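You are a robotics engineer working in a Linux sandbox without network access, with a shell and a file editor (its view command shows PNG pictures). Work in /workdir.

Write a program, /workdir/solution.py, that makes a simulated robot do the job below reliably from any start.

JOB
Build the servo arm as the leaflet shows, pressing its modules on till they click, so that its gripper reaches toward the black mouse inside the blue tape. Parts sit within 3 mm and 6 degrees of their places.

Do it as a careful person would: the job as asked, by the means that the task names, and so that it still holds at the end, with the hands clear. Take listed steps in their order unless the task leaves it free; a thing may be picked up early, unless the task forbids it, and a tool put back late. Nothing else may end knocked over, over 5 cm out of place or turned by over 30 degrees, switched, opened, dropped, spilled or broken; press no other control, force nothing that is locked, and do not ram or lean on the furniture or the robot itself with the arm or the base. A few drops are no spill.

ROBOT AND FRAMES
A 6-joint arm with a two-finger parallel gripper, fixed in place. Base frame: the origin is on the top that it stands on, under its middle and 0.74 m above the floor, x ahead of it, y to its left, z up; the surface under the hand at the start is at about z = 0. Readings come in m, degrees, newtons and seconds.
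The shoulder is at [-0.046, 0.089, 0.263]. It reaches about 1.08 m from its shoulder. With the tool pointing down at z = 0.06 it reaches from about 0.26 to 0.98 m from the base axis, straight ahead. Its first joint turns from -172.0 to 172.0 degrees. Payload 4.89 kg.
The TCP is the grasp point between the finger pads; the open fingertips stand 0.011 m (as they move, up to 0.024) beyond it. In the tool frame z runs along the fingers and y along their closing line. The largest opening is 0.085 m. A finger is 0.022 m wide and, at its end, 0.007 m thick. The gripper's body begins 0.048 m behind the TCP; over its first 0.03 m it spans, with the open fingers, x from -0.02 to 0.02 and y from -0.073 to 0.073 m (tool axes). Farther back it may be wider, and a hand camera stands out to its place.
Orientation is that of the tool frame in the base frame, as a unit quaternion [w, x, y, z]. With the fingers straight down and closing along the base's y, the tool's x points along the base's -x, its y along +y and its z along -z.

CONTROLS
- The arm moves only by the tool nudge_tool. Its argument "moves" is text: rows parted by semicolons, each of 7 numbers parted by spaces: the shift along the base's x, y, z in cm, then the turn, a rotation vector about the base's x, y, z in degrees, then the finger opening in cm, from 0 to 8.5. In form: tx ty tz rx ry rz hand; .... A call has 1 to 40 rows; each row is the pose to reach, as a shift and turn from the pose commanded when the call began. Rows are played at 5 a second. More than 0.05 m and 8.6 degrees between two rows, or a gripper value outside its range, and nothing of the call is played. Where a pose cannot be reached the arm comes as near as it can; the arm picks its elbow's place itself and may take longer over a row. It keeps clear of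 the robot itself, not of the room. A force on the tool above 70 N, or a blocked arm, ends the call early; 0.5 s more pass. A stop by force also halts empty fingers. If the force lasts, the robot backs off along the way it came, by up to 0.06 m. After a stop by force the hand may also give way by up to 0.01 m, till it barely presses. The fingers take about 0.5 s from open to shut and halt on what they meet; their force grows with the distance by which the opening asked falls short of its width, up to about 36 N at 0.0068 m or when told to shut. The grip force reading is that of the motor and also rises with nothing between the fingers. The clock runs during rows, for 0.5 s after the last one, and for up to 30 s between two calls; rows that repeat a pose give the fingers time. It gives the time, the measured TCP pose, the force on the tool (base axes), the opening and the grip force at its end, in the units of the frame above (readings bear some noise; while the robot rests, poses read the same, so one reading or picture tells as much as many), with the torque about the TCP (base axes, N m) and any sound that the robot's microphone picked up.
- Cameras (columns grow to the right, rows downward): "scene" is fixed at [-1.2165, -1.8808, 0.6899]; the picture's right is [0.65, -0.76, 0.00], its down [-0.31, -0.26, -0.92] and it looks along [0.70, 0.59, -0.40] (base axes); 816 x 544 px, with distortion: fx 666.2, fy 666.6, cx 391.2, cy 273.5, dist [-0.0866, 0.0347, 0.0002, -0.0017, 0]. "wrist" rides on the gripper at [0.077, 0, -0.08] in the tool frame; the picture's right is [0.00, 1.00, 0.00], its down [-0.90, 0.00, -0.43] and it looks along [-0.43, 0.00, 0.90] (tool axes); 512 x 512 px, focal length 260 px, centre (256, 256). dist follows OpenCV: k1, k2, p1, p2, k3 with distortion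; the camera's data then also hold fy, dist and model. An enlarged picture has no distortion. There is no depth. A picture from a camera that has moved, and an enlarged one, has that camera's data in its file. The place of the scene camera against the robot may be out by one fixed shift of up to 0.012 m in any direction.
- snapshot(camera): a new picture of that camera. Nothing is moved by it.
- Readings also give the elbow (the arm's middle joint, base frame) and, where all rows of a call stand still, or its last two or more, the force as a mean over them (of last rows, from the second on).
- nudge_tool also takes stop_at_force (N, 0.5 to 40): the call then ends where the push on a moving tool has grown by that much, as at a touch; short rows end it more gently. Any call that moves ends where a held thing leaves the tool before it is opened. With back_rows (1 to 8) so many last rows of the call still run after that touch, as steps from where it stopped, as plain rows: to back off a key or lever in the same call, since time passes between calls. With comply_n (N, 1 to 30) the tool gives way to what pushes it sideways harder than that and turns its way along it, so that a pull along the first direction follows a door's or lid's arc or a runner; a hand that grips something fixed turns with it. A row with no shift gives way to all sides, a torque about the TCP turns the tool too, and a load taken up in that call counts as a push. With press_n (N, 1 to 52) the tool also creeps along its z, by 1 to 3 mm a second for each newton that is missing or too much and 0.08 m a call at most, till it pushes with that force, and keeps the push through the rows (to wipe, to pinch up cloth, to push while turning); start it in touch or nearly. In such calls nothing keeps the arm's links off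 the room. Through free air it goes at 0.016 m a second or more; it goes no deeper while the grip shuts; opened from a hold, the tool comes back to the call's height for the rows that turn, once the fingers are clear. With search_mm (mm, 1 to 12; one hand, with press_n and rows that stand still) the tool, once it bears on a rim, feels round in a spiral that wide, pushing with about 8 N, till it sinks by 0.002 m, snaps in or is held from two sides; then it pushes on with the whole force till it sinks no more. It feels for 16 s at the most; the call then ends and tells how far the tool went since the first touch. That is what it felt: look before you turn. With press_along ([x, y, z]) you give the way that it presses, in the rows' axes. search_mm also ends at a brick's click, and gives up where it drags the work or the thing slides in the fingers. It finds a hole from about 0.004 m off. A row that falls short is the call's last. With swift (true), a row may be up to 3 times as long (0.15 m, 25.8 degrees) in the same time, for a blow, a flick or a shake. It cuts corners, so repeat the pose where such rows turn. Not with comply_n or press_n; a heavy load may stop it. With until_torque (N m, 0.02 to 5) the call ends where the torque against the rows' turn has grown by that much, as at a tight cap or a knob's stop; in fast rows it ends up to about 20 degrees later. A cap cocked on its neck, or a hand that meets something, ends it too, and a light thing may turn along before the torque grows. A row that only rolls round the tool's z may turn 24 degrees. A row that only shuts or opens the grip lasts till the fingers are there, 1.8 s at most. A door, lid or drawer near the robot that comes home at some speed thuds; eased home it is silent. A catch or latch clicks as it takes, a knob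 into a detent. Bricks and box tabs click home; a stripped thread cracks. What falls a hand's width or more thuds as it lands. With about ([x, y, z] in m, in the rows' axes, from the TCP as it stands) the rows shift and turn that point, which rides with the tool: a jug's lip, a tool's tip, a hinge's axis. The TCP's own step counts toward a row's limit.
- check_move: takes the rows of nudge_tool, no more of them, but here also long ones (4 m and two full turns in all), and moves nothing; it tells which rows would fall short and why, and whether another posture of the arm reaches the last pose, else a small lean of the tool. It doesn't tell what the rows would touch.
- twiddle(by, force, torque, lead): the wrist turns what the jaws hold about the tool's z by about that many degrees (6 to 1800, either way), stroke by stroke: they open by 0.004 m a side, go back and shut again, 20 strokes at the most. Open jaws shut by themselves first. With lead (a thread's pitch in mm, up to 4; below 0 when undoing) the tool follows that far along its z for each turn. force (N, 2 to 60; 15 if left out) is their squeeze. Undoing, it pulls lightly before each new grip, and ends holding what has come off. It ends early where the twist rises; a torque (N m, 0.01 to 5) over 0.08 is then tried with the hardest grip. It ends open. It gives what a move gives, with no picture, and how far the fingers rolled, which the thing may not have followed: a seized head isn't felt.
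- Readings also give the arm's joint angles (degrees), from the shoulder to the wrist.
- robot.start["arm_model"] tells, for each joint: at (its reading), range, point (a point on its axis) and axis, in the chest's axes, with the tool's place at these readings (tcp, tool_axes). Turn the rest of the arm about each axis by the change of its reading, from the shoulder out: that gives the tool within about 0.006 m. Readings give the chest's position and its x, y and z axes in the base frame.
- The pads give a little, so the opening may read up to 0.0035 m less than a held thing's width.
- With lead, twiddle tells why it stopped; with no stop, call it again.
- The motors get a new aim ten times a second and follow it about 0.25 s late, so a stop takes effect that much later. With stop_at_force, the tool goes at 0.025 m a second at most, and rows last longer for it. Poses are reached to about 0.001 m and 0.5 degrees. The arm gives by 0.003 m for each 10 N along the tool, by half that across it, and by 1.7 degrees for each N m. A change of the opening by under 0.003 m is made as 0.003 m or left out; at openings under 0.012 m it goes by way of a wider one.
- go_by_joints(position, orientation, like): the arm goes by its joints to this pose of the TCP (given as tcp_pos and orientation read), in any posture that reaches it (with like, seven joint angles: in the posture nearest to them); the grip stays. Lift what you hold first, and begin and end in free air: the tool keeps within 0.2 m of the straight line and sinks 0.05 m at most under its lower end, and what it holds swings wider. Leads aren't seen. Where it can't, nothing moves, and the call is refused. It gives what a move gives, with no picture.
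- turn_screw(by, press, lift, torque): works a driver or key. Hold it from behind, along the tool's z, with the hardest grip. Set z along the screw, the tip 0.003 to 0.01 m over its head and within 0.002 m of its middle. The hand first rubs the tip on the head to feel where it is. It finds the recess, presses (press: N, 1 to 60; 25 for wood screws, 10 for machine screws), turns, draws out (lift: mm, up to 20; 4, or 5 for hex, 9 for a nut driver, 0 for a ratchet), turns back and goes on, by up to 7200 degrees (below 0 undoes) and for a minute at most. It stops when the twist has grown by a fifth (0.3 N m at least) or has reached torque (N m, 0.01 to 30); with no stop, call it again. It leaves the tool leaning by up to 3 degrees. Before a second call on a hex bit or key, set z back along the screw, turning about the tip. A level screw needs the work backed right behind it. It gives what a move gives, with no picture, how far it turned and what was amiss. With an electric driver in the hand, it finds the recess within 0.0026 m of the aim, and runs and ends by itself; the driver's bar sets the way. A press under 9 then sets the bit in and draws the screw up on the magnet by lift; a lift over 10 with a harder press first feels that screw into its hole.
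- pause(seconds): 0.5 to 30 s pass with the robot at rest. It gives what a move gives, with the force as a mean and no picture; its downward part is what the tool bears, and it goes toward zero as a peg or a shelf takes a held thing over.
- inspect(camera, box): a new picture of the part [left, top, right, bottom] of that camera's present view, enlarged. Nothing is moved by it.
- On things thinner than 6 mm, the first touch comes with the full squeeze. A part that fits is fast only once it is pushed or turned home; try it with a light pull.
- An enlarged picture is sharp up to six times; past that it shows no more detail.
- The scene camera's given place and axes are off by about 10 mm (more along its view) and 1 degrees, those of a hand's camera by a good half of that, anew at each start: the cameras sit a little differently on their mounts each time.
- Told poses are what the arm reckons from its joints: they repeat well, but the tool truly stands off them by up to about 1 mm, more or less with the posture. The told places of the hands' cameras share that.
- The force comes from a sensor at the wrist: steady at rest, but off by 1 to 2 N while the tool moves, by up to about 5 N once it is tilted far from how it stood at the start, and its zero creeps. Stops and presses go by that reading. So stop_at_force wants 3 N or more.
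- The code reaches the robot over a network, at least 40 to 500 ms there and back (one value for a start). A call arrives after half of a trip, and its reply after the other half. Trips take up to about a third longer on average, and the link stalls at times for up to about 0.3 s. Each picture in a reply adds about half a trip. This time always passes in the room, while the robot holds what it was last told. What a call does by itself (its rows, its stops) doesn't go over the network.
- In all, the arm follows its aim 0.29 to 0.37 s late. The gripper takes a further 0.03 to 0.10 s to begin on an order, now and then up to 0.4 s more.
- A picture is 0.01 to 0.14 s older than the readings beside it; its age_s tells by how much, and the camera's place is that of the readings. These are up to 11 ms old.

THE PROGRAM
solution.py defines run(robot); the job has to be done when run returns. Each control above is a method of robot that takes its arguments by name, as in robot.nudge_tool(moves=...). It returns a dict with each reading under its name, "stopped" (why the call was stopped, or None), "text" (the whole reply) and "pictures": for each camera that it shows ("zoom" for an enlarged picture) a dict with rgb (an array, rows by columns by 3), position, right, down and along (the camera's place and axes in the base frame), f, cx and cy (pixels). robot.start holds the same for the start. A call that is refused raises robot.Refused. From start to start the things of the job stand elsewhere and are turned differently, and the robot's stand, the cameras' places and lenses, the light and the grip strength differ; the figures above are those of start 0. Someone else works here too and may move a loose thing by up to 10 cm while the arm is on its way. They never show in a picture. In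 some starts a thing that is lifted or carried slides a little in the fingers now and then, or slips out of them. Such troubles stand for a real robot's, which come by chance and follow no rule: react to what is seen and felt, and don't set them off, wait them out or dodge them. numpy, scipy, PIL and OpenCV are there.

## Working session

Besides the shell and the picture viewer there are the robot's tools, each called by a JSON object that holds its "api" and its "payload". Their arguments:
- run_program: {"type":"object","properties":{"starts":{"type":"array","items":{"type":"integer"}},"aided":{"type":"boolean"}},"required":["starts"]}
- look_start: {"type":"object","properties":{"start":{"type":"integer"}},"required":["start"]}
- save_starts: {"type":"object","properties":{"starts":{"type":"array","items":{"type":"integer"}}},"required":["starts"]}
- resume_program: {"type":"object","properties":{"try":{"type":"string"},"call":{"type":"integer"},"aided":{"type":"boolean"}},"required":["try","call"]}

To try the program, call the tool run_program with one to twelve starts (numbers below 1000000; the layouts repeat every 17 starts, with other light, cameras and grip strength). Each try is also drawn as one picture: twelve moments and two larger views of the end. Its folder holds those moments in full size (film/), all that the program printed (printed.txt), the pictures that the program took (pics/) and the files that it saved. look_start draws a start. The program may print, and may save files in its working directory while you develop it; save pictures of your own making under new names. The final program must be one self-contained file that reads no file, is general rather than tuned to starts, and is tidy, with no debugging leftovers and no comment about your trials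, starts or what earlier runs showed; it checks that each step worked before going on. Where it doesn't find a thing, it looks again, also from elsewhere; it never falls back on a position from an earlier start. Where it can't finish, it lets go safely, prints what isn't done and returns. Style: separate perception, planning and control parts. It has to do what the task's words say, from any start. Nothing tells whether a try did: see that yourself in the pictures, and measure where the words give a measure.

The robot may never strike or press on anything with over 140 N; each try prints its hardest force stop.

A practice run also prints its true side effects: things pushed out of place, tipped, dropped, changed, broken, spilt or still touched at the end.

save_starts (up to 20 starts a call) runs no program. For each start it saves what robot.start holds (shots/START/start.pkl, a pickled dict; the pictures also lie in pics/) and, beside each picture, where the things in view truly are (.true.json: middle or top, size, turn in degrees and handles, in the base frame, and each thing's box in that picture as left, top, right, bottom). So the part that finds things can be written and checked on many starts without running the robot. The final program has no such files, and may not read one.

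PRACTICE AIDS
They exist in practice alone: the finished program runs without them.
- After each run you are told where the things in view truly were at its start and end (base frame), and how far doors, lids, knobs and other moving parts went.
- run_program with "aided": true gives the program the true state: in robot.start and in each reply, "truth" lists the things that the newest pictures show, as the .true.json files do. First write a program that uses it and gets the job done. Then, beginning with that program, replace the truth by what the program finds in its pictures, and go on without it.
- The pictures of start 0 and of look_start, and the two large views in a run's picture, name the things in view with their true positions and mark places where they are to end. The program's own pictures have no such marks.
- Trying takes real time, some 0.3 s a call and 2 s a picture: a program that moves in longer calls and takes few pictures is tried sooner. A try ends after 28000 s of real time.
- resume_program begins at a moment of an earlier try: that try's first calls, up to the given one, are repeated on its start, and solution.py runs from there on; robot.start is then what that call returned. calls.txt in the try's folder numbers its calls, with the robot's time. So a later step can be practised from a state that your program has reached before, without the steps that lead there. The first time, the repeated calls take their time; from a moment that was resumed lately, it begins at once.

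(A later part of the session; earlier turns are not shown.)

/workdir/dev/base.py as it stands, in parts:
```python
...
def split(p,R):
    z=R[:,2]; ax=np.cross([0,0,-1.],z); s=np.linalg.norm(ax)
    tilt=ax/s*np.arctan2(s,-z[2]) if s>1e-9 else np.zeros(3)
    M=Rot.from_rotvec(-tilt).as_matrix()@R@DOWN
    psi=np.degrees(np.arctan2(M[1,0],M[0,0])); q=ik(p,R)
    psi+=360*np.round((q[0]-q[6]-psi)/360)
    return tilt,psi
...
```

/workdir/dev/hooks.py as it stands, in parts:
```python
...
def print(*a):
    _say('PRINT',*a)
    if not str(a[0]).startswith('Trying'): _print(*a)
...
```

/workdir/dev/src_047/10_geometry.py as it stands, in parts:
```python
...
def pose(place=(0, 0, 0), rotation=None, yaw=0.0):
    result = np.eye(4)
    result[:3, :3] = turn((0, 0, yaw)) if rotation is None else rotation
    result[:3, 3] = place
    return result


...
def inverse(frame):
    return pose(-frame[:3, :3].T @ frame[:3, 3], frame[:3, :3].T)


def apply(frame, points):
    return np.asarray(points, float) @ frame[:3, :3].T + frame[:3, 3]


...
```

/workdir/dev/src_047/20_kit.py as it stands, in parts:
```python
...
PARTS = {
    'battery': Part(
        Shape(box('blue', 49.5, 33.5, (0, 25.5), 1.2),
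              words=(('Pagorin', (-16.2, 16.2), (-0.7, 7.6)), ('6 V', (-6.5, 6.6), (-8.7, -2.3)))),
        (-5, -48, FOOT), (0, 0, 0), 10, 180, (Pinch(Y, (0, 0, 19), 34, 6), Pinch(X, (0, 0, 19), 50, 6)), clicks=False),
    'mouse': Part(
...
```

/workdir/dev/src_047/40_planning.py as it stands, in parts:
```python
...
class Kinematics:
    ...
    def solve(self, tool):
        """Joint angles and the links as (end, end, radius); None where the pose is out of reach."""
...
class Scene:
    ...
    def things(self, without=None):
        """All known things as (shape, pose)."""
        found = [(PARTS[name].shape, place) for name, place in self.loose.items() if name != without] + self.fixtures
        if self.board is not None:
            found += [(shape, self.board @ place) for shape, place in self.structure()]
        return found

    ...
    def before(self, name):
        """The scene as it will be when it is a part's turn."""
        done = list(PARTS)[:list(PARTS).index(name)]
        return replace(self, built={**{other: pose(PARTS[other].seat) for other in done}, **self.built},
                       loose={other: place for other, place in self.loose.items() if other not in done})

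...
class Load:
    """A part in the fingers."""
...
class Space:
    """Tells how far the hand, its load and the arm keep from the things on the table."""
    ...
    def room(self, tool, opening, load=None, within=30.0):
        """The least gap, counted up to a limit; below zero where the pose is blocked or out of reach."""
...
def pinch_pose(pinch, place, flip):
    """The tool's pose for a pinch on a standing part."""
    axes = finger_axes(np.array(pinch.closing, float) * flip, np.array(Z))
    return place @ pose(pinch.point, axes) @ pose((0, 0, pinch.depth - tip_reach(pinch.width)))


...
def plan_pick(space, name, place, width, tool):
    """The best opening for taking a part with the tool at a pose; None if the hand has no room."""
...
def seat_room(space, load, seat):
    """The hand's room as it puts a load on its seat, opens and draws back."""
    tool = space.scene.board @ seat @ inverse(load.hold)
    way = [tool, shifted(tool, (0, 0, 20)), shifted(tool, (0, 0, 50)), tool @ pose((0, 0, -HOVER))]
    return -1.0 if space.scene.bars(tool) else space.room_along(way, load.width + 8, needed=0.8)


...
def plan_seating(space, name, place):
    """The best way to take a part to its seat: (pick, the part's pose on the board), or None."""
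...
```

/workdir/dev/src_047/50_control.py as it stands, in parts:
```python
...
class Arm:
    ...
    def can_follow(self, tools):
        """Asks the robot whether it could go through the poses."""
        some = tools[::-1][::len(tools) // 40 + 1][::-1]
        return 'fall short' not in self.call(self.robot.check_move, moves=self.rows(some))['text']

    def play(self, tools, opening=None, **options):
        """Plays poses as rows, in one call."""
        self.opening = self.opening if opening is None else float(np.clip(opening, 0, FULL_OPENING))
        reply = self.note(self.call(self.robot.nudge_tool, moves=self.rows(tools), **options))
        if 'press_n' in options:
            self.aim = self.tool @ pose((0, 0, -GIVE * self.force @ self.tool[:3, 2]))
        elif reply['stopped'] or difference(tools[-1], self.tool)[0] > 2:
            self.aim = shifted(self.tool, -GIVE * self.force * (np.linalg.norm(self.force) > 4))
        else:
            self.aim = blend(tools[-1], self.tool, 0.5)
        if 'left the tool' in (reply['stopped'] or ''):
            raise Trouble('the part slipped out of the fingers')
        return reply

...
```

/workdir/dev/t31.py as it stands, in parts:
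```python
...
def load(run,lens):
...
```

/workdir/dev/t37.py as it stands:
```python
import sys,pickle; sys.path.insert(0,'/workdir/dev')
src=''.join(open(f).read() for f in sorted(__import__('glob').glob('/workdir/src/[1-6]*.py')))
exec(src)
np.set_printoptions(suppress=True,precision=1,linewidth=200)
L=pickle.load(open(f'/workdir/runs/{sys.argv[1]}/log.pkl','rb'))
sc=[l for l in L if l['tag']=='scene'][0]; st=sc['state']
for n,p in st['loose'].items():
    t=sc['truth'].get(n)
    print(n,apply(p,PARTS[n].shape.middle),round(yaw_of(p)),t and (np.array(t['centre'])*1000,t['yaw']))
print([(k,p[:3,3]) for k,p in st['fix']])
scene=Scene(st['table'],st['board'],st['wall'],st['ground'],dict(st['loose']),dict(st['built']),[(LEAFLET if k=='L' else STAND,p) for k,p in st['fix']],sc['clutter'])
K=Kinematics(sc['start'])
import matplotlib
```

```bash
cd /workdir && sed -i '/import matplotlib/d' dev/t37.py && cat >> dev/t37.py <<'E'
name='wrist servo'
s2=scene.before(name); sp=Space(K,s2,name); place=scene.loose[name]
plan=plan_seating(sp,name,place); print('plan',plan and (plan[0].tool[:3,3],plan[0].room))
part=PARTS[name]
for flip in (1,-1):
    t=pinch_pose(part.pinches[0],place,flip)
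    print(flip,K.solve(t) and K.solve(t)[0],[sp.room(t@pose((0,0,-b)),o) for b in (0,15,35,60) for o in (28,46)])
    pick=plan_pick(sp,name,place,28,t); print(pick and pick.room)
    ld=Load(name,28,inverse(t)@place); print('seat room',seat_room(sp,ld,pose(part.seat)))
c=sc['clutter']; d=np.linalg.norm(c[:,:2]-place[:2,3],axis=1); print((d<150).sum(), c[d<150].min(0) if (d<150).any() else None, c[d<150].max(0) if (d<150).any() else None)
img=np.full((900,900,3),255,np.uint8)
def px(p): return (int(450-p[1]*0.7-100),int(850-p[0]*0.7))
for p in c[np.argsort(c[:,2])]: cv2.circle(img,px(p),2,(0,int(min(p[2]*2,255)),255),-1)
for sh,pl in scene.things():
    for so in sh.solids: cv2.polylines(img,[cv2.convexHull(np.array([px(q) for q in apply(pl,so.points)]))],True,(0,0,0))
cv2.circle(img,px(K.shoulder),5,(255,0,0),-1)
cv2.imwrite('dev/o.png',img)
E
python dev/t37.py 051_start6008 | tail -9
```

```text
[('L', array([ 800.8, -112.4,   -4.3])), ('L', array([343.6, 334.9,   2.7])), ('S', array([ 332.8, -169.7,    0.4]))]
plan (array([380.3, -37.4,  68.9]), 9.0)
1 [-31.2   9.3 152.1 161.4  90.   80.3] [30.0, 30.0, 30.0, 30.0, 30.0, 30.0, 30.0, 30.0]
9.0
seat room 4.9648766348199915
-1 [-31.2   9.3 152.1 161.4  90.  -99.7] [30.0, 30.0, 30.0, 30.0, 30.0, 30.0, 30.0, 30.0]
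9.0
seat room -100.0
311 [241.7 -42.6   8.4] [332.3 107.2  48.4]
```

View /workdir/dev/o.png

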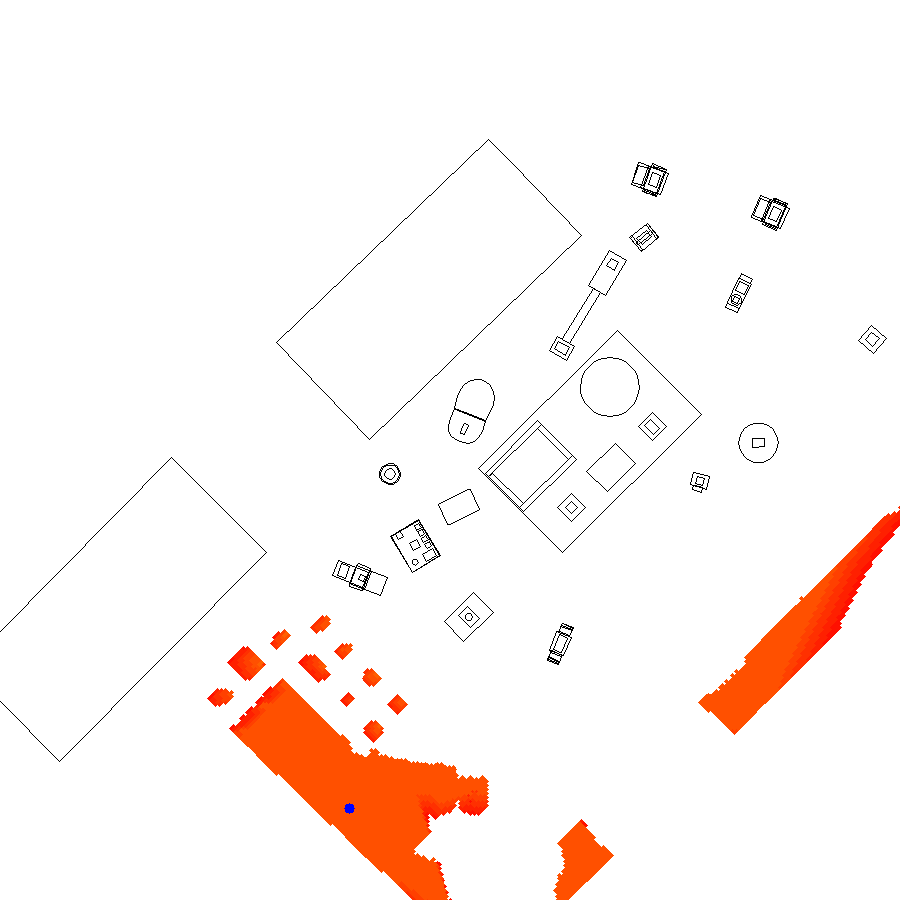

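```bash
cd /workdir && python - <<'E'
import cv2,glob,numpy as np,json
fs=sorted(glob.glob('runs/047_start6008/pics/*.png'))
fs=[f for f in fs if int(f.split('/')[-1][:3])>=330]
ims=[]
for f in fs:
    im=cv2.resize(cv2.imread(f),(200,200)); j=json.load(open(f[:-4]+'.json'))
    cv2.putText(im,f.split('/')[-1][:3]+' %.2f %.2f'%tuple(j['position'][:2]),(2,14),0,0.5,(0,0,255),1); ims.append(im)
while len(ims)%7: ims.append(ims[0]*0)
cv2.imwrite('dev/o.png',np.vstack([np.hstack(ims[i:i+7]) for i in range(0,len(ims),7)]))
E
awk '{print $1,$2,$4}' runs/047_start6008/calls.txt | sed -n 400,540p | tr '\n' ';' | sed 's/nudge_tool/n/g; s/check_move/c/g'
```

```text
400 677.2 n;401 677.3 inspect;402 679.0 c;403 679.2 c;404 679.3 c;405 680.1 c;406 680.2 c;407 680.4 c;408 681.0 c;409 681.1 c;410 681.3 c;411 682.0 c;412 682.2 c;413 682.3 c;414 683.1 c;415 683.2 c;416 683.4 c;417 684.4 c;418 684.6 c;419 684.8 c;420 685.8 c;421 685.9 c;422 686.1 c;423 687.3 c;424 687.5 c;425 687.6 c;426 688.8 n;427 690.7 n;428 691.6 c;429 691.8 c;430 691.9 c;431 692.9 c;432 693.0 c;433 693.2 c;434 694.3 c;435 694.5 c;436 694.6 c;437 695.7 c;438 695.9 c;439 696.0 c;440 697.0 c;441 697.1 c;442 697.3 c;443 698.2 c;444 698.4 c;445 698.5 c;446 699.6 c;447 699.7 c;448 699.8 c;449 700.8 c;450 701.0 c;451 701.1 c;452 702.3 n;453 704.2 n;454 705.2 c;455 705.4 c;456 705.5 c;457 706.7 c;458 706.8 c;459 706.9 c;460 708.0 c;461 708.2 c;462 708.3 c;463 709.8 c;464 709.9 c;465 710.1 c;466 711.6 c;467 711.8 c;468 712.0 c;469 713.8 c;470 714.0 c;471 714.2 c;472 716.1 c;473 716.3 c;474 716.5 c;475 717.9 c;476 725.9 n;477 726.0 inspect;478 727.7 n;479 730.0 n;480 731.8 n;481 731.8 inspect;482 733.5 n;483 733.6 c;484 737.7 n;485 737.8 inspect;486 740.5 n;487 743.9 n;488 745.6 n;489 747.4 n;490 748.7 n;491 750.0 n;492 751.4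 n;493 752.7 n;494 754.0 n;495 755.4 n;496 757.3 n;497 759.0 n;498 760.8 c;499 765.6 n;500 765.6 inspect;501 767.7 n;502 770.0 n;503 771.8 n;504 771.8 inspect;505 773.5 n;506 773.6 c;507 778.8 n;508 778.8 inspect;509 781.5 n;510 785.0 n;511 786.7 n;512 788.5 n;513 790.2 n;514 791.5 n;515 792.9 n;516 794.2 n;517 795.5 n;518 796.9 n;519 798.2 n;520 800.1 n;521 801.9 n;522 803.2 n;523 804.6 c;524 811.3 n;525 811.4 inspect;526 813.3 n;527 815.8 n;528 817.5 n;529 817.6 inspect;530 819.2 n;531 819.3 c;532 826.1 n;533 826.1 inspect;534 828.1 n;535 830.3 n;536 834.1 n;537 835.8 n;538 837.6 n;539 839.3 n;540 840.6 n;
```

View /workdir/dev/o.png

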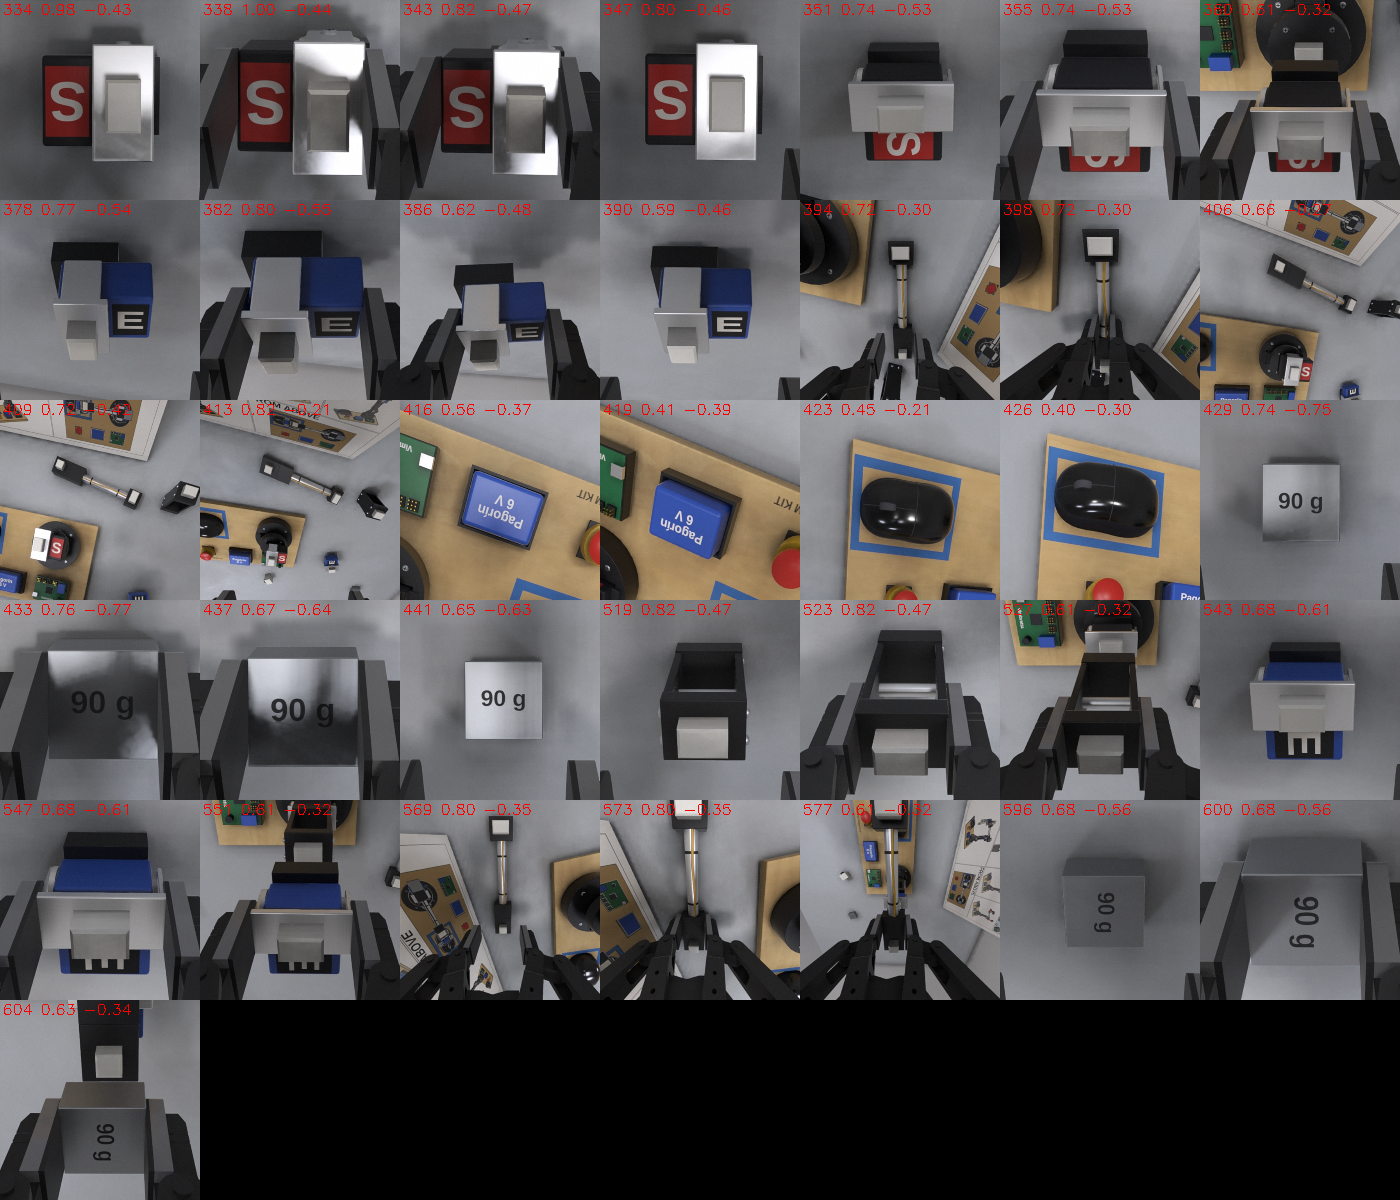

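```bash
cd /workdir && cat src/30_edges.py | sed -n 1,90p; cat runs/047_start6008/pics/030_*.json; echo; cat runs/047_start6008/pics/031_*.json; ls runs/047_start6008/pics | grep png | head -48 | tr '\n' ' '
```

```text
# ======================================================================================
# Perception
# ======================================================================================

# How the materials look, as red, green and blue over those of the table.
COLOURS = {
    'table': (1, 1, 1), 'black': (0.26, 0.26, 0.26), 'gloss': (0.2, 0.2, 0.2), 'wheel': (0.36, 0.36, 0.37),
    'white': (1.35, 1.32, 1.26), 'metal': (1, 1, 1), 'steel': (0.72, 0.72, 0.72), 'shaded steel': (0.52, 0.52, 0.52),
    'blue': (0.45, 0.58, 1.05), 'red': (1.1, 0.36, 0.32), 'yellow': (0.7, 0.54, 0.22), 'green': (0.42, 0.66, 0.52),
    'wood': (1.25, 1.0, 0.65), 'tape': (0.4, 0.7, 1.1), 'tan': (0.62, 0.57, 0.45), 'paper': (1.2, 1.15, 1.1),
    'socket': (0.42, 0.42, 0.42),
}
FICKLE = ('metal', 'steel', 'shaded steel', 'yellow', 'socket')     # these look much lighter or darker with the light


def blurred(image, sigma):
    return cv2.GaussianBlur(image, (0, 0), sigma)


class Lens:
    """What is learnt of the wrist camera: where it truly sits on the tool, and how it shows the table."""

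    def __init__(self):
        self.mount = TOLD_MOUNT.copy()
        self.table = np.full(3, 128.0)


class View:
    """One picture of the wrist camera, with the tool's pose and opening at that moment."""

    def __init__(self, picture, tool, opening, lens):
        self.rgb = picture['rgb']
        self.focal = picture['f']
        self.centre = np.array([picture['cx'], picture['cy']]) - 0.5
        self.size = np.array(self.rgb.shape[1::-1])
        self.tool, self.opening, self.lens = tool, opening, lens

    @property
    def frame(self):
        return self.tool @ self.lens.mount

    def smooth(self):
        return blurred(self.rgb.astype(np.float32), 0.8)

    def free_of_hand(self):
        """One where the hand does not hide the picture."""
        coarse = np.stack(np.meshgrid(*(np.arange(4.0, side, 8) for side in self.size)), -1)
        free = np.isinf(self.behind_hand(coarse.reshape(-1, 2), grow=3.0)).reshape(coarse.shape[:2])
        return cv2.resize(cv2.erode(free.astype(np.float32), np.ones((3, 3))), tuple(self.size))

    def pixels(self, points):
        seen = apply(inverse(self.frame), points)
        return seen[..., :2] / np.maximum(seen[..., 2:], 1.0) * self.focal + self.centre

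    def rays(self, pixels):
        """Rays through pixels, scaled to advance by one along the camera's axis."""
        return np.c_[(pixels - self.centre) / self.focal, np.ones(len(pixels))] @ self.frame[:3, :3].T

    def holds(self, pixels, margin=0):
        return ((pixels > margin) & (pixels < self.size - 1 - margin)).all(-1)

    def sample(self, image, pixels):
        grid = pixels.astype(np.float32)
        return cv2.remap(image, grid[..., 0], grid[..., 1], cv2.INTER_LINEAR, borderMode=cv2.BORDER_REPLICATE)

    def behind_hand(self, pixels, grow=1.0):
        """How far along each pixel's ray the hand begins; infinite where it is not in the way."""
        rays = self.rays(pixels) @ self.tool[:3, :3]
        rays[np.abs(rays) < 1e-9] = 1e-9
        boxes = hand_boxes(self.opening)[:7] + np.array([-grow, grow])[:, None]
        reach = (boxes[:, :, None] - self.lens.mount[:3, 3]) / rays
        enter, leave = reach.min(1).max(2), reach.max(1).min(2)
        return np.where((enter < leave) & (enter > 0), enter, np.inf).min(0)


@dataclass
class Outline:
    """Points on the edges that a shape should show in a view."""
    points: np.ndarray      # in the base frame
    pixels: np.ndarray
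    normals: np.ndarray     # across the edge, in the picture
    change: np.ndarray      # the way the colour changes along the normal; zero if unknown
    scale: float            # pixels per mm
    length: float           # mm of edge per point


{"position": [0.516, 0.0935, 0.4627], "right": [0.9844, 0.0286, -0.1732], "down": [0.1051, -0.8862, 0.4511], "along": [-0.1406, -0.4622, -0.8755], "f": 260.2, "cx": 256.0, "cy": 256.0, "age_s": 0.025}
{"position": [0.516, 0.0935, 0.4627], "right": [0.9844, 0.0285, -0.1731], "down": [0.1051, -0.8862, 0.4511], "along": [-0.1406, -0.4623, -0.8755], "f": 489.8, "cx": 256.0, "cy": 481.9, "age_s": 0.036}000_scene.png 000_wrist.png 005_wrist.png 008_zoom.png 012_zoom.png 015_zoom.png 019_zoom.png 023_zoom.png 026_zoom.png 030_wrist.png 031_zoom.png 035_wrist.png 036_zoom.png 039_wrist.png 040_zoom.png 044_wrist.png 045_zoom.png 048_wrist.png 049_zoom.png 053_wrist.png 054_zoom.png 057_wrist.png 058_zoom.png 062_wrist.png 063_zoom.png 066_wrist.png 067_zoom.png 071_wrist.png 072_zoom.png 075_wrist.png 076_zoom.png 080_wrist.png 081_zoom.png 084_wrist.png 085_zoom.png 089_wrist.png 090_zoom.png 093_wrist.png 094_zoom.png 098_zoom.png 103_zoom.png 112_zoom.png 116_zoom.png 119_zoom.png 122_zoom.png 126_zoom.png 129_zoom.png 132_zoom.png 
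```

```bash
cd /workdir && cat src/35_search.py; sed -n 90,277p src/30_edges.py
```

```text
FAINT_EDGE, CLEAR_EDGE = 0.018, 0.07


def ramp(values, zero, one):
    return np.clip((values - zero) / (one - zero), 0, 1)


def table_colour(views):
    """The commonest grey in some views."""
    colours = np.concatenate([view.smooth[::4, ::4].reshape(-1, 3) for view in views])
    light = colours.mean(1)
    grey = (np.ptp(colours, axis=1) < 0.25 * light) & (light > 0.45 * np.percentile(light, 90))
    return np.median(colours[grey], axis=0)


@dataclass
class Grid:
    """Square cells on a plane: the frame of its first cell, the cells' size, and their numbers in x and y."""
    frame: np.ndarray
    cell: float
    size: tuple

    @classmethod
    def about(cls, frame, half, cell):
        counts = np.ceil(np.broadcast_to(half, 2) / cell).astype(int)
        return cls(frame @ pose((*(-counts * cell), 0)), cell, tuple(2 * counts + 1))

    def points(self, columns, rows):
        return apply(self.frame, np.stack([columns * self.cell, rows * self.cell, np.zeros(np.shape(rows))], -1))

    def all_points(self):
        return self.points(*np.meshgrid(*map(np.arange, self.size)))

    def cells(self, points, eye=None):
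        """Where points fall on the grid: straight down, or along the rays from an eye."""
        local = apply(inverse(self.frame), points)
        if eye is not None:
            eye = apply(inverse(self.frame), eye)
            local = eye + (local - eye) * eye[2] / np.maximum(eye[2] - local[..., 2:], 5.0)
        return local[..., :2] / self.cell

    def raised(self, height):
        return Grid(self.frame @ pose((0, 0, height)), self.cell, self.size)

    def gather(self, view, image):
        """A view's image laid on the grid."""
        camera = np.array([[view.focal, 0, view.centre[0]], [0, view.focal, view.centre[1]], [0, 0, 1]])
        matrix = camera @ (inverse(view.frame) @ self.frame)[:3, [0, 1, 3]] * [self.cell, self.cell, 1]
        flat = cv2.warpPerspective(image, matrix, self.size, flags=cv2.INTER_LINEAR | cv2.WARP_INVERSE_MAP)
        depth = matrix[2, 0] * np.arange(self.size[0]) + matrix[2, 1] * np.arange(self.size[1])[:, None] + matrix[2, 2]
        flat[depth < 20] = 0
        return flat


def tints(ratios):
    """Darkness and two axes of hue, from colours over the table's; all are zero on the table."""
    red, green, blue = cv2.split(ratios)
    light = np.maximum(np.maximum(red, green), blue)
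    warm, verdant = (red - blue) / (light + 0.15), (1.15 * green - 0.58 * (red + blue)) / (light + 0.15)
    strength = cv2.magnitude(warm, verdant)
    gain = ramp(strength, 0.1, 0.35) / (strength + 1e-6)
    return [ramp(light, 0.56, 0.34), warm * gain, verdant * gain]


def edge_channels(ratios):
    """The edges' strength times the cosine and sine of twice their direction."""
    roots = np.sqrt(ratios)
    along_x, along_y = (cv2.Sobel(roots, cv2.CV_32F, *way, scale=0.125) for way in ((1, 0), (0, 1)))
    xx, yy, xy = (cv2.transform(a * b, np.full((1, 3), 1 / 3))
                  for a, b in ((along_x, along_x), (along_y, along_y), (along_x, along_y)))
    gain = 1.3 * ramp(np.sqrt(xx + yy), FAINT_EDGE, CLEAR_EDGE) / (xx + yy + 1e-9)
    return [blurred(channel * gain, 0.9) for channel in (xx - yy, 2 * xy)]


def features(ratios):
    return np.array(tints(ratios) + edge_channels(ratios))


def features_on(grid, view):
    """A view's features on a grid, and where they hold."""
    blur = 0.4 * grid.cell * view.focal / np.linalg.norm(view.frame[:3, 3] - grid.points(*np.divide(grid.size, 2)))
    ratios = grid.gather(view, blurred(view.smooth, max(blur, 0.3)) / view.lens.table.astype(np.float32))
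    valid = cv2.erode((grid.gather(view, view.free_of_hand) > 0.9).astype(np.float32), np.ones((5, 5)))
    return features(ratios) * valid, valid


def paint(sheets, grid, eye):
    """Draws lists of (shape, pose) on a grid as an eye sees them, one below the other: colours and cover."""
    width, height = grid.size
    canvas = np.zeros((len(sheets), 2 * height, 2 * width, 4), np.uint8)
    canvas[..., :3] = 128
    for sheet, things in zip(canvas, sheets):
        for shape, place in things:
            cuts = np.cumsum([len(solid.points) for solid in shape.solids])
            outlines = np.split((grid.cells(apply(place, shape.points), eye) * 32 + 8).astype(np.int32), cuts)
            for number in shape.back_to_front(apply(inverse(place), eye)):
                material = shape.solids[number].material
                colour = [128.0 * value for value in COLOURS[material]] + [40 if material == 'metal' else 128]
                cv2.fillConvexPoly(sheet, cv2.convexHull(outlines[number]), colour, shift=4)
    strip = cv2.resize(canvas.reshape(-1, 2 * width, 4), None, fx=0.5, fy=0.5, interpolation=cv2.INTER_AREA)
    strip = strip.astype(np.float32) / 128
    return blurred(strip[..., :3], 0.5), strip[..., 3]


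def templates(shape, places, grid, eye):
    """For a shape in each place: the features it should show, the cells' weights (with a rim), and its cover."""
    colours, cover = paint([[(shape, place)] for place in places], grid, eye)
    weight = np.where((cover > 0.3) & (cover < 0.33), cover, cv2.dilate(np.sign(cover), np.ones((5, 5))))
    sheets = (len(places), -1, grid.size[0])
    return features(colours).reshape(5, *sheets), weight.reshape(sheets), cover.reshape(sheets)


def backdrop(seen, things, grid, eye):
    """The tints that some known things should show, and how the features seen differ from theirs."""
    colours, cover = paint([sorted(things, key=lambda thing: apply(thing[1], thing[0].middle)[2])], grid, eye)
    expected = features(colours)
    alike = np.min([np.linalg.norm(seen[:3] - np.roll(expected[:3], way, (1, 2)), axis=0)
                    for way in itertools.product((-1, 0, 1), repeat=2)], axis=0) < 0.5
    covered = cv2.dilate(cover, np.ones((3, 3))) > 0
    edged = cv2.dilate(cv2.magnitude(*expected[3:]), np.ones((3, 3))) > 0.3
    return expected[:3], np.concatenate([(seen - expected)[:3] * ~(alike & covered), seen[3:] * ~edged])


def match(views, shape, attitudes, spot, reach, others=(), cell=2.0):
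    """Tries a shape in each attitude all round a spot: the best (likeness, pose) for each attitude.

    The likeness compares what the shape would change in the known scene with what is seen to differ from it.
    """
    plane = pose(np.add(spot, (0, 0, 10)))
    places = [shifted(attitude, spot) for attitude in attitudes]
    corners = np.concatenate([apply(place, shape.corners) for place in places])
    steps = int(reach / cell)
    sums = np.zeros((2, len(places), 2 * steps + 1, 2 * steps + 1), np.float32)
    for view in views:
        eye = view.frame[:3, 3]
        extent = Grid(plane, cell, (1, 1)).cells(corners, eye).clip(-150, 150)
        low, high = np.floor(extent.min(0)) - 4, np.ceil(extent.max(0)) + 5
        small = Grid(plane @ pose((*low * cell, 0)), cell, tuple((high - low).astype(int)))
        large = Grid(small.frame @ pose((-steps * cell, -steps * cell, 0)), cell,
                     tuple(fft.next_fast_len(int(side) + 2 * steps, real=True) for side in small.size))
        seen, valid = features_on(large, view)
        behind, seen = backdrop(seen, others, large, eye) if others else (0 * seen[:3], seen)
        behind, seen = behind * valid, seen * valid
        image = fft.rfft2(np.array([*seen, -(seen[:3] * behind).sum(0), (behind ** 2).sum(0), (seen ** 2).sum(0),
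                                    0.3 + 0.7 * valid, *(-2 * behind)]))[:, None]
        for first in range(0, len(places), 24):
            wanted, weight, cover = templates(shape, places[first:first + 24], small, eye)
            pattern = fft.rfft2(np.array([*(wanted * weight), cover, weight, (wanted ** 2).sum(0) * weight]),
                                valid.shape).conj()
            shared = (image[:6] * pattern[:6]).sum(0)
            total = (image[6:9] * pattern[5:]).sum(0) + (image[9:] * pattern[:3]).sum(0)
            sums[:, first:first + 24] += fft.irfft2([shared, total], valid.shape)[..., :2 * steps + 1, :2 * steps + 1]
    found = []
    for scores, place in zip(2 * sums[0] / np.maximum(sums[1], 1), places):
        row, column = np.unravel_index(scores.argmax(), scores.shape)
        found.append((float(scores[row, column]), shifted(place, ((column - steps) * cell, (row - steps) * cell, 0))))
    return found


def all_yaws(rest, period=360.0, step=15.0):
    return [pose(yaw=yaw) @ rest for yaw in np.arange(0, period, step)]


def read_words(shape, period, place, views):
    """Turns a standing shape so that its words read best: (how well they do, pose)."""
    grid = Grid.about(pose((0, 0, shape.high[2])), shape.high[:2] - 1, 0.4)
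    sheet = np.zeros(grid.size[::-1], np.float32)
    for text, xs, ys in shape.words:
        ink = np.zeros((120, 60 * len(text)), np.uint8)
        cv2.putText(ink, text, (10, 80), cv2.FONT_HERSHEY_SIMPLEX, 2, 255, 7)
        left, top, width, height = cv2.boundingRect(ink)
        (x0, y0), (x1, y1) = np.round(grid.cells(np.c_[xs, ys, (0, 0)])).astype(int)
        sheet[y0:y1, x0:x1] = cv2.resize(ink[top:top + height, left:left + width][::-1], (x1 - x0, y1 - y0),
                                         interpolation=cv2.INTER_AREA)
    sheet = blurred(sheet, 2.0)[8:-8, 8:-8]
    options = []
    for turned in (place @ pose(yaw=spin) for spin in np.arange(0, 360, period)):
        top = replace(grid, frame=turned @ grid.frame)
        flat = [top.gather(view, view.smooth[..., 0])[2:-2, 2:-2] for view in views]
        fits = [cv2.matchTemplate(blurred(image - blurred(image, 12), 1.2), sheet, cv2.TM_CCOEFF_NORMED)
                for image in flat]
        options.append((np.abs(fits).max((1, 2)).mean(), turned))
    return max(options, key=score)


def judge(shape, period, found, views, others):
    """The merit of a sighting, and its pose, turned so that the shape's words read best."""
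    spot = foot(shape, found.place)
    alike = match(views, shape, [shifted(found.place, -spot)], spot, 0, others, 1.5)[0][0]
    merit = 0.6 * alike + 0.4 * np.nan_to_num(found.support, nan=0.3).mean()
    facing = [view for view in views if unit(view.frame[:3, 3] - spot) @ found.place[:3, 2] > 0.4]
    if shape.words and facing:
        legible, turned = read_words(shape, period, found.place, facing)
        return merit + legible - 0.6, turned
    return merit, found.place


def polish(shape, period, place, views, others=(), reach=8.0):
    """Fits a shape near a pose, keeping its height and tilt: (merit, pose). With no reach, edges alone lead it."""
    if not views:
        return 0.0, place
    all_round = period < 90 and abs(place[2, 2]) > 0.999
    turns, sigmas = ((0,), ON_TABLE[:5] + (0.001,)) if all_round else (np.arange(-9, 10, 3), ON_TABLE)
    if reach:
        spot = foot(shape, place)
        attitudes = [pose(yaw=yaw) @ shifted(place, -spot) for yaw in turns]
        place = max(match(views, shape, attitudes, spot, reach, others), key=score)[1]
    return judge(shape, period, fit_pose(shape, place, views, sigmas, (3.5, 2.5, 1.5, 1, 0.8), others), views, others)


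def examine(part, place, views, others):
    """Fits a part near where it is thought to be, also turned end for end: (merit, pose)."""
    merit, fitted = max((polish(part.shape, part.period, place, views, others, reach) for reach in (0, 14)), key=score)
    if part.period > 180 or place[2, 2] < 0.9:
        spot = foot(part.shape, fitted)
        other = polish(part.shape, part.period, pose(spot, yaw=180) @ shifted(fitted, -spot), views, others)
        if other[0] > merit + 0.02:
            return other
    return merit, fitted


def find_board(view, spot):
    """The board's rough pose from one wide view, or None."""
    likeness, place = max(match([view], BOARD, all_yaws(rests(BOARD)[0], step=7.5), spot, 480, cell=5.0), key=score)
    return fit_board(place, view).place if likeness > 0.6 else None


def fit_board(place, view):
    return fit_pose(BOARD, place, [view], (20, 20, 20, 0.1, 0.1, 5), (18, 14, 10, 7, 5, 3, 2))


def fit_mate(assembly, board, point, views, others, farthest):
    """Fits the board's pose to the pieces on it that lie near a point, given in its frame.

    Their edges are sought up to some distance from where they are expected; a near fit is preferred.
    """
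    near = [solid for solid in assembly.solids if solid.gap(np.array([point]))[0] < 55]
    far = [solid for solid in assembly.solids if solid not in near]
    others = others + [(Shape(*far), board)] if far else others
    trials = ((1, (2,)), (3, (4, 3, 2)), (3, (6, 4, 3, 2)))
    fits = [fit_pose(Shape(*near), board, views, (free, free, 0.15, 0.02, 0.02, 0.1), (*reaches, 1.5, 1, 0.8), others)
            for free, reaches in trials if reaches[0] <= farthest]
    return max(fits, key=lambda fit: np.nan_to_num(fit.support).mean() - 0.01 * difference(fit.place, board)[0])


def fit_spin(shape, place, view, others):
    """By how much a shape is turned about its own z axis from a pose; zero if the view does not tell."""
    found = fit_pose(shape, place, [view], (1, 1, 0.3, 0.02, 0.02, 6), (2.5, 2, 1.5, 1, 0.8), others, place[:3, :3])
    return yaw_of(inverse(place) @ found.place) if found.support[0] > 0.6 else 0.0


def refit_board(assembly, board, views):
    """Finds the board with all that is built on it near its last pose."""
    attitudes = [pose(yaw=yaw_of(board) + yaw) for yaw in np.arange(-30, 31, 3)]
    rough = max(match(views, assembly, attitudes, board[:3, 3], 140, cell=4.0), key=score)[1]
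    return fit_pose(assembly, rough, views, (20, 20, 0.1, 0.01, 0.01, 5), (8, 5, 3, 2, 1.5, 1, 0.8))


def fit_hold(shape, hold, view, others, wide=False):
    """Fits a held part: it can slide and turn only in the plane of the pads."""
    sigmas, reaches = ((8, 0.15, 8, 0.1, 12, 0.15), (7, 5, 3, 2, 1.5, 1, 0.8)) if wide else \
        ((0.4, 0.15, 3, 0.1, 4, 0.15), (2, 1.5, 1, 0.8))
    found = fit_pose(shape, view.tool @ hold, [view], sigmas, reaches, others, view.tool[:3, :3])
    return Sighting(inverse(view.tool) @ found.place, np.nan_to_num(found.support))


def slide_in_hand(shape, before, view, others):
    """How a held part has moved in the tool's frame since an earlier sighting; None if the view does not tell."""
    best = fit_hold(shape, before.place, view, others)
    if best.support < 0.85 * before.support:
        centre = pose(apply(before.place, shape.middle))
        starts = [centre @ small_pose((x, 0, z, 0, tilt, 0)) @ inverse(centre) @ before.place
                  for x, z, tilt in itertools.product((0, -6, 6), (0, 7), (0, -10, 10))]
        fits = [fit_hold(shape, start, view, others, wide=True) for start in starts]
        best = max([best] + fits, key=lambda fit: fit.support[0])
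    if best.support < 0.6 * before.support:
        return None
    drawn = [view.pixels(apply(view.tool @ fit.place, shape.corners)) for fit in (before, best)]
    moved = np.linalg.norm(drawn[1] - drawn[0], axis=1).mean() * np.linalg.norm(view.lens.mount[:3, 3]) / view.focal
    return best.place @ inverse(before.place) if moved > 0.45 else np.eye(4)

def outline(view, shape, place, others=(), spacing=5.0):
    """The visible edges between unlike materials. Others are (shape, pose) that may stand in the way."""
    eye = apply(inverse(place), view.frame[:3, 3])
    scale = view.focal / np.linalg.norm(eye - shape.middle)
    ends, owner, crease = [], [], []
    for number, solid in enumerate(shape.solids):
        facing = (solid.planes[:, :3] @ eye + solid.planes[:, 3] > 0)[solid.sides]
        square = (solid.planes[solid.sides[:, 0], :3] * solid.planes[solid.sides[:, 1], :3]).sum(1) < 0.1
        inner = facing.all(1) & square & (solid.material == 'white')
        used = inner | (facing[:, 0] != facing[:, 1])
        ends.append(solid.edges[used])
        owner.append(np.full(used.sum(), number))
        crease.append(inner[used])
    ends, owner, crease = np.concatenate(ends), np.concatenate(owner), np.concatenate(crease)
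    drawn = view.pixels(apply(place, ends))
    counts = np.minimum(np.linalg.norm(drawn[:, 1] - drawn[:, 0], axis=1) / spacing + 0.7, 200).astype(int)
    edge = np.repeat(np.arange(len(ends)), counts)
    share = (np.arange(len(edge)) - (np.cumsum(counts) - counts)[edge] + 0.5) / counts[edge]
    points = apply(place, ends[edge, 0] + share[:, None] * (ends[edge, 1] - ends[edge, 0]))
    pixels = view.pixels(points)
    inside = view.holds(pixels, 5)
    edge, points, pixels = edge[inside], points[inside], pixels[inside]
    normals = unit(drawn[edge, 1] - drawn[edge, 0])[:, ::-1] * [-1, 1]

    rays = view.rays(np.concatenate([pixels, pixels - 1.2 * normals, pixels + 1.2 * normals]))
    depth, hit = (a.reshape(3, -1) for a in shape.cast(eye, rays @ place[:3, :3]))
    distance = apply(inverse(view.frame), points)[:, 2]
    names = np.array([solid.material for solid in shape.solids] + ['table'])
    before, after = names[hit[1]], names[hit[2]]
    visible = (depth[0] > distance - 0.4) & ((hit[1] == owner[edge]) | (hit[2] == owner[edge]))
    hand = view.behind_hand(pixels)
    visible &= (hand > distance) & (np.isinf(hand) | (hit[1:] >= 0).all(0))
    for other, there in others:
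        start = apply(inverse(there), view.frame[:3, 3])
        far, which = (a.reshape(3, -1) for a in other.cast(start, rays @ there[:3, :3]))
        visible &= far[0] > distance - 1.0
        behind = np.array([solid.material for solid in other.solids] + ['table'])[which]
        before = np.where(far[1] < depth[1], behind[1], before)
        after = np.where(far[2] < depth[2], behind[2], after)
        depth = np.minimum(depth, far)
    change = np.array([np.subtract(COLOURS[b], COLOURS[a]) for a, b in zip(before, after)]).reshape(-1, 3)
    dark = np.isin([before, after], ('black', 'gloss'))
    known = (np.linalg.norm(change, axis=1) > 0.5) & (dark.any(0) | ~np.isin([before, after], FICKLE).any(0))
    keep = visible & (((before != after) & ~dark.all(0)) | crease[edge])
    return Outline(points[keep], pixels[keep], normals[keep], (unit(change) * known[:, None])[keep],
                   scale, spacing / scale)


def find_edges(view, lines, reach):
    """For each point of an outline: how many pixels off the picture's edge lies, and its contrast."""
    reach = max(3, int(reach * lines.scale))
    steps = np.arange(-reach - 2.0, reach + 3.0)
    across = lines.pixels[:, None] + steps[None, :, None] * lines.normals[:, None]
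    along = (lines.normals[:, ::-1] * [1, -1])[:, None]
    profile = np.mean([view.sample(view.smooth, across + side * along) for side in (-1.5, 0, 1.5)], axis=0)
    slope = (profile[:, 2:] - profile[:, :-2]) / 2
    as_expected = (slope * lines.change[:, None]).sum(2)
    slope = np.where(lines.change.any(1)[:, None], as_expected, np.linalg.norm(slope, axis=2))
    left, mid, right = slope[:, :-2], slope[:, 1:-1], slope[:, 2:]
    steps = steps[2:-2]
    peaks = (mid >= left) & (mid > right)
    merit = peaks * np.sqrt(np.maximum(mid, 0)) * np.exp(-0.7 * (steps / reach) ** 2)
    best = (np.arange(len(merit)), merit.argmax(1))
    fine = 0.5 * (left - right)[best] / np.minimum((left - 2 * mid + right)[best], -1e-6)
    return steps[best[1]] + np.clip(fine, -1, 1), np.where(merit[best] > 0, mid[best], 0)


def edge_equations(view, lines, reach):
    """Misses in mm, their weights, and the way each point has to move to shrink its miss."""
    if not len(lines.points):
        return np.zeros(0), np.zeros(0), np.zeros((0, 3))
    offset, contrast = find_edges(view, lines, reach)
    seen = apply(inverse(view.frame), lines.points)
    way = np.c_[lines.normals, -(lines.normals * seen[:, :2]).sum(1) / seen[:, 2]]
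    weight = np.clip((contrast - 1.5) / 6, 0, 1) * lines.length / 10 / 0.15 ** 2
    return offset * seen[:, 2] / view.focal, weight, way @ view.frame[:3, :3].T


def motion_columns(points, way, about):
    """How the misses answer to a shift along, and a turn about, the axes of a frame."""
    return np.c_[way @ about[:3, :3], np.radians(np.cross(points - about[:3, 3], way) @ about[:3, :3])]


def robust_step(matrix, miss, weight, sigmas, so_far, reach):
    """Least squares step that pays little heed to outliers and keeps near the first guess."""
    prior = np.asarray(sigmas, float) ** -2
    step = np.zeros(len(prior))
    for tolerance in np.geomspace(reach, max(reach / 4, 0.25), 6):
        trust = weight / (1 + ((miss - matrix @ step) / tolerance) ** 2) ** 2
        step = np.linalg.solve(matrix.T @ (matrix * trust[:, None]) + np.diag(prior),
                               matrix.T @ (trust * miss) - prior * so_far)
    return step


@dataclass
class Sighting:
    """A fitted pose, and for each view the share of the outline that the picture bears out."""
    place: np.ndarray
    support: np.ndarray


ON_TABLE = (20, 20, 0.25, 0.05, 0.05, 20)
ANYHOW = (10, 10, 10, 15, 15, 15)
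POSE_NOISE = 0.25


def fit_pose(shape, place, views, sigmas=ON_TABLE, reaches=(4, 2.5, 1.5, 1, 0.8), others=(), axes=None):
    """Moves a shape till its edges meet those in the views.

    The sigmas say how freely it may shift along and turn about the given axes (else the base's).
    """
    sigmas = np.r_[sigmas, np.full(3 * len(views), POSE_NOISE if len(views) > 1 else 1e-3)]
    total = np.zeros(len(sigmas))
    for reach in reaches:
        about = pose(apply(place, shape.middle), np.eye(3) if axes is None else axes)
        rows, misses, weights = [], [], []
        for k, view in enumerate(views):
            own = slice(6 + 3 * k, 9 + 3 * k)
            lines = outline(view, shape, shifted(place, total[own]), others)
            miss, weight, way = edge_equations(view, lines, reach)
            block = np.zeros((len(miss), len(sigmas)))
            block[:, :6], block[:, own] = motion_columns(lines.points, way, about), way
            rows.append(block), misses.append(miss), weights.append(weight)
        step = robust_step(np.concatenate(rows), np.concatenate(misses), np.concatenate(weights), sigmas, total, reach)
        total += step
        place = about @ small_pose(step[:6]) @ inverse(about) @ place
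    return Sighting(place, np.array([support(view, shape, shifted(place, total[6 + 3 * k:9 + 3 * k]), others)
                                     for k, view in enumerate(views)]))


def support(view, shape, place, others=()):
    """The share of a shape's outline that a view bears out; not a number if little of it shows."""
    lines = outline(view, shape, place, others)
    if len(lines.points) < 12:
        return np.nan
    offset, contrast = find_edges(view, lines, 1.5)
    return float(np.mean((np.abs(offset) < max(0.6 * lines.scale, 0.9)) & (contrast > 2.0)))


def calibrate(lens, views, board):
    """Finds the camera's place on the tool and the board's pose from views of the board."""
    sigmas = np.r_[30, 30, 3, 0.1, 0.1, 10, 10, 10, 10, 1, 1, 1, np.full(3 * len(views), POSE_NOISE)]
    total = np.zeros(len(sigmas))
    for reach in (7, 5, 4, 3, 2, 1.5, 1, 1):
        rows, misses, weights = [], [], []
        for k, view in enumerate(views):
            own = slice(12 + 3 * k, 15 + 3 * k)
            lines = outline(view, BOARD, shifted(board, total[own]), spacing=7)
            miss, weight, way = edge_equations(view, lines, reach)
            block = np.zeros((len(miss), len(sigmas)))
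            block[:, :6] = motion_columns(lines.points, way, board)
            block[:, 6:12], block[:, own] = -motion_columns(lines.points, way, view.frame), way
            rows.append(block), misses.append(miss), weights.append(weight * 0.2)
        step = robust_step(np.concatenate(rows), np.concatenate(misses), np.concatenate(weights), sigmas, total, reach)
        total += step
        board = board @ small_pose(step[:6])
        lens.mount = lens.mount @ small_pose(step[6:12])
    return Sighting(board, np.array([support(view, BOARD, shifted(board, total[12 + 3 * k:15 + 3 * k]))
                                     for k, view in enumerate(views)]))


def calibrate_fully(lens, views, board):
    """Calibrates till the result stands still and all views bear it out; the board's pose, or None.

    Views that never come to agree are left out, as long as four remain.
    """
    for _ in range(10):
        found = calibrate(lens, views, board)
        steady, board = difference(board, found.place)[0] < 0.15, found.place
        agreeing = [view for view, share in zip(views, found.support) if share > 0.6]
        if steady and len(agreeing) == len(views):
            return board
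        if steady and len(agreeing) < 4:
            break
        views = agreeing if steady else views
    return None


def guess_mount(lens, views, boards):
    """Roughly places the camera so that the board's poses, found view by view, come to agree."""
    middles = np.array([board[:3, 3] for board in boards])
    rows = [np.c_[view.frame[:3, :3], -np.eye(3)] for view in views]
    matrix = np.r_[np.concatenate(rows), np.diag([0.05, 0.05, 0.05, 0, 0, 1])]
    wanted = np.r_[-middles.ravel(), np.zeros(6)]
    answer = np.linalg.lstsq(matrix, wanted, rcond=None)[0]
    lens.mount = lens.mount @ pose(answer[:3])
    return pose(answer[3:], yaw=yaw_of(np.sum(boards, axis=0)))
```

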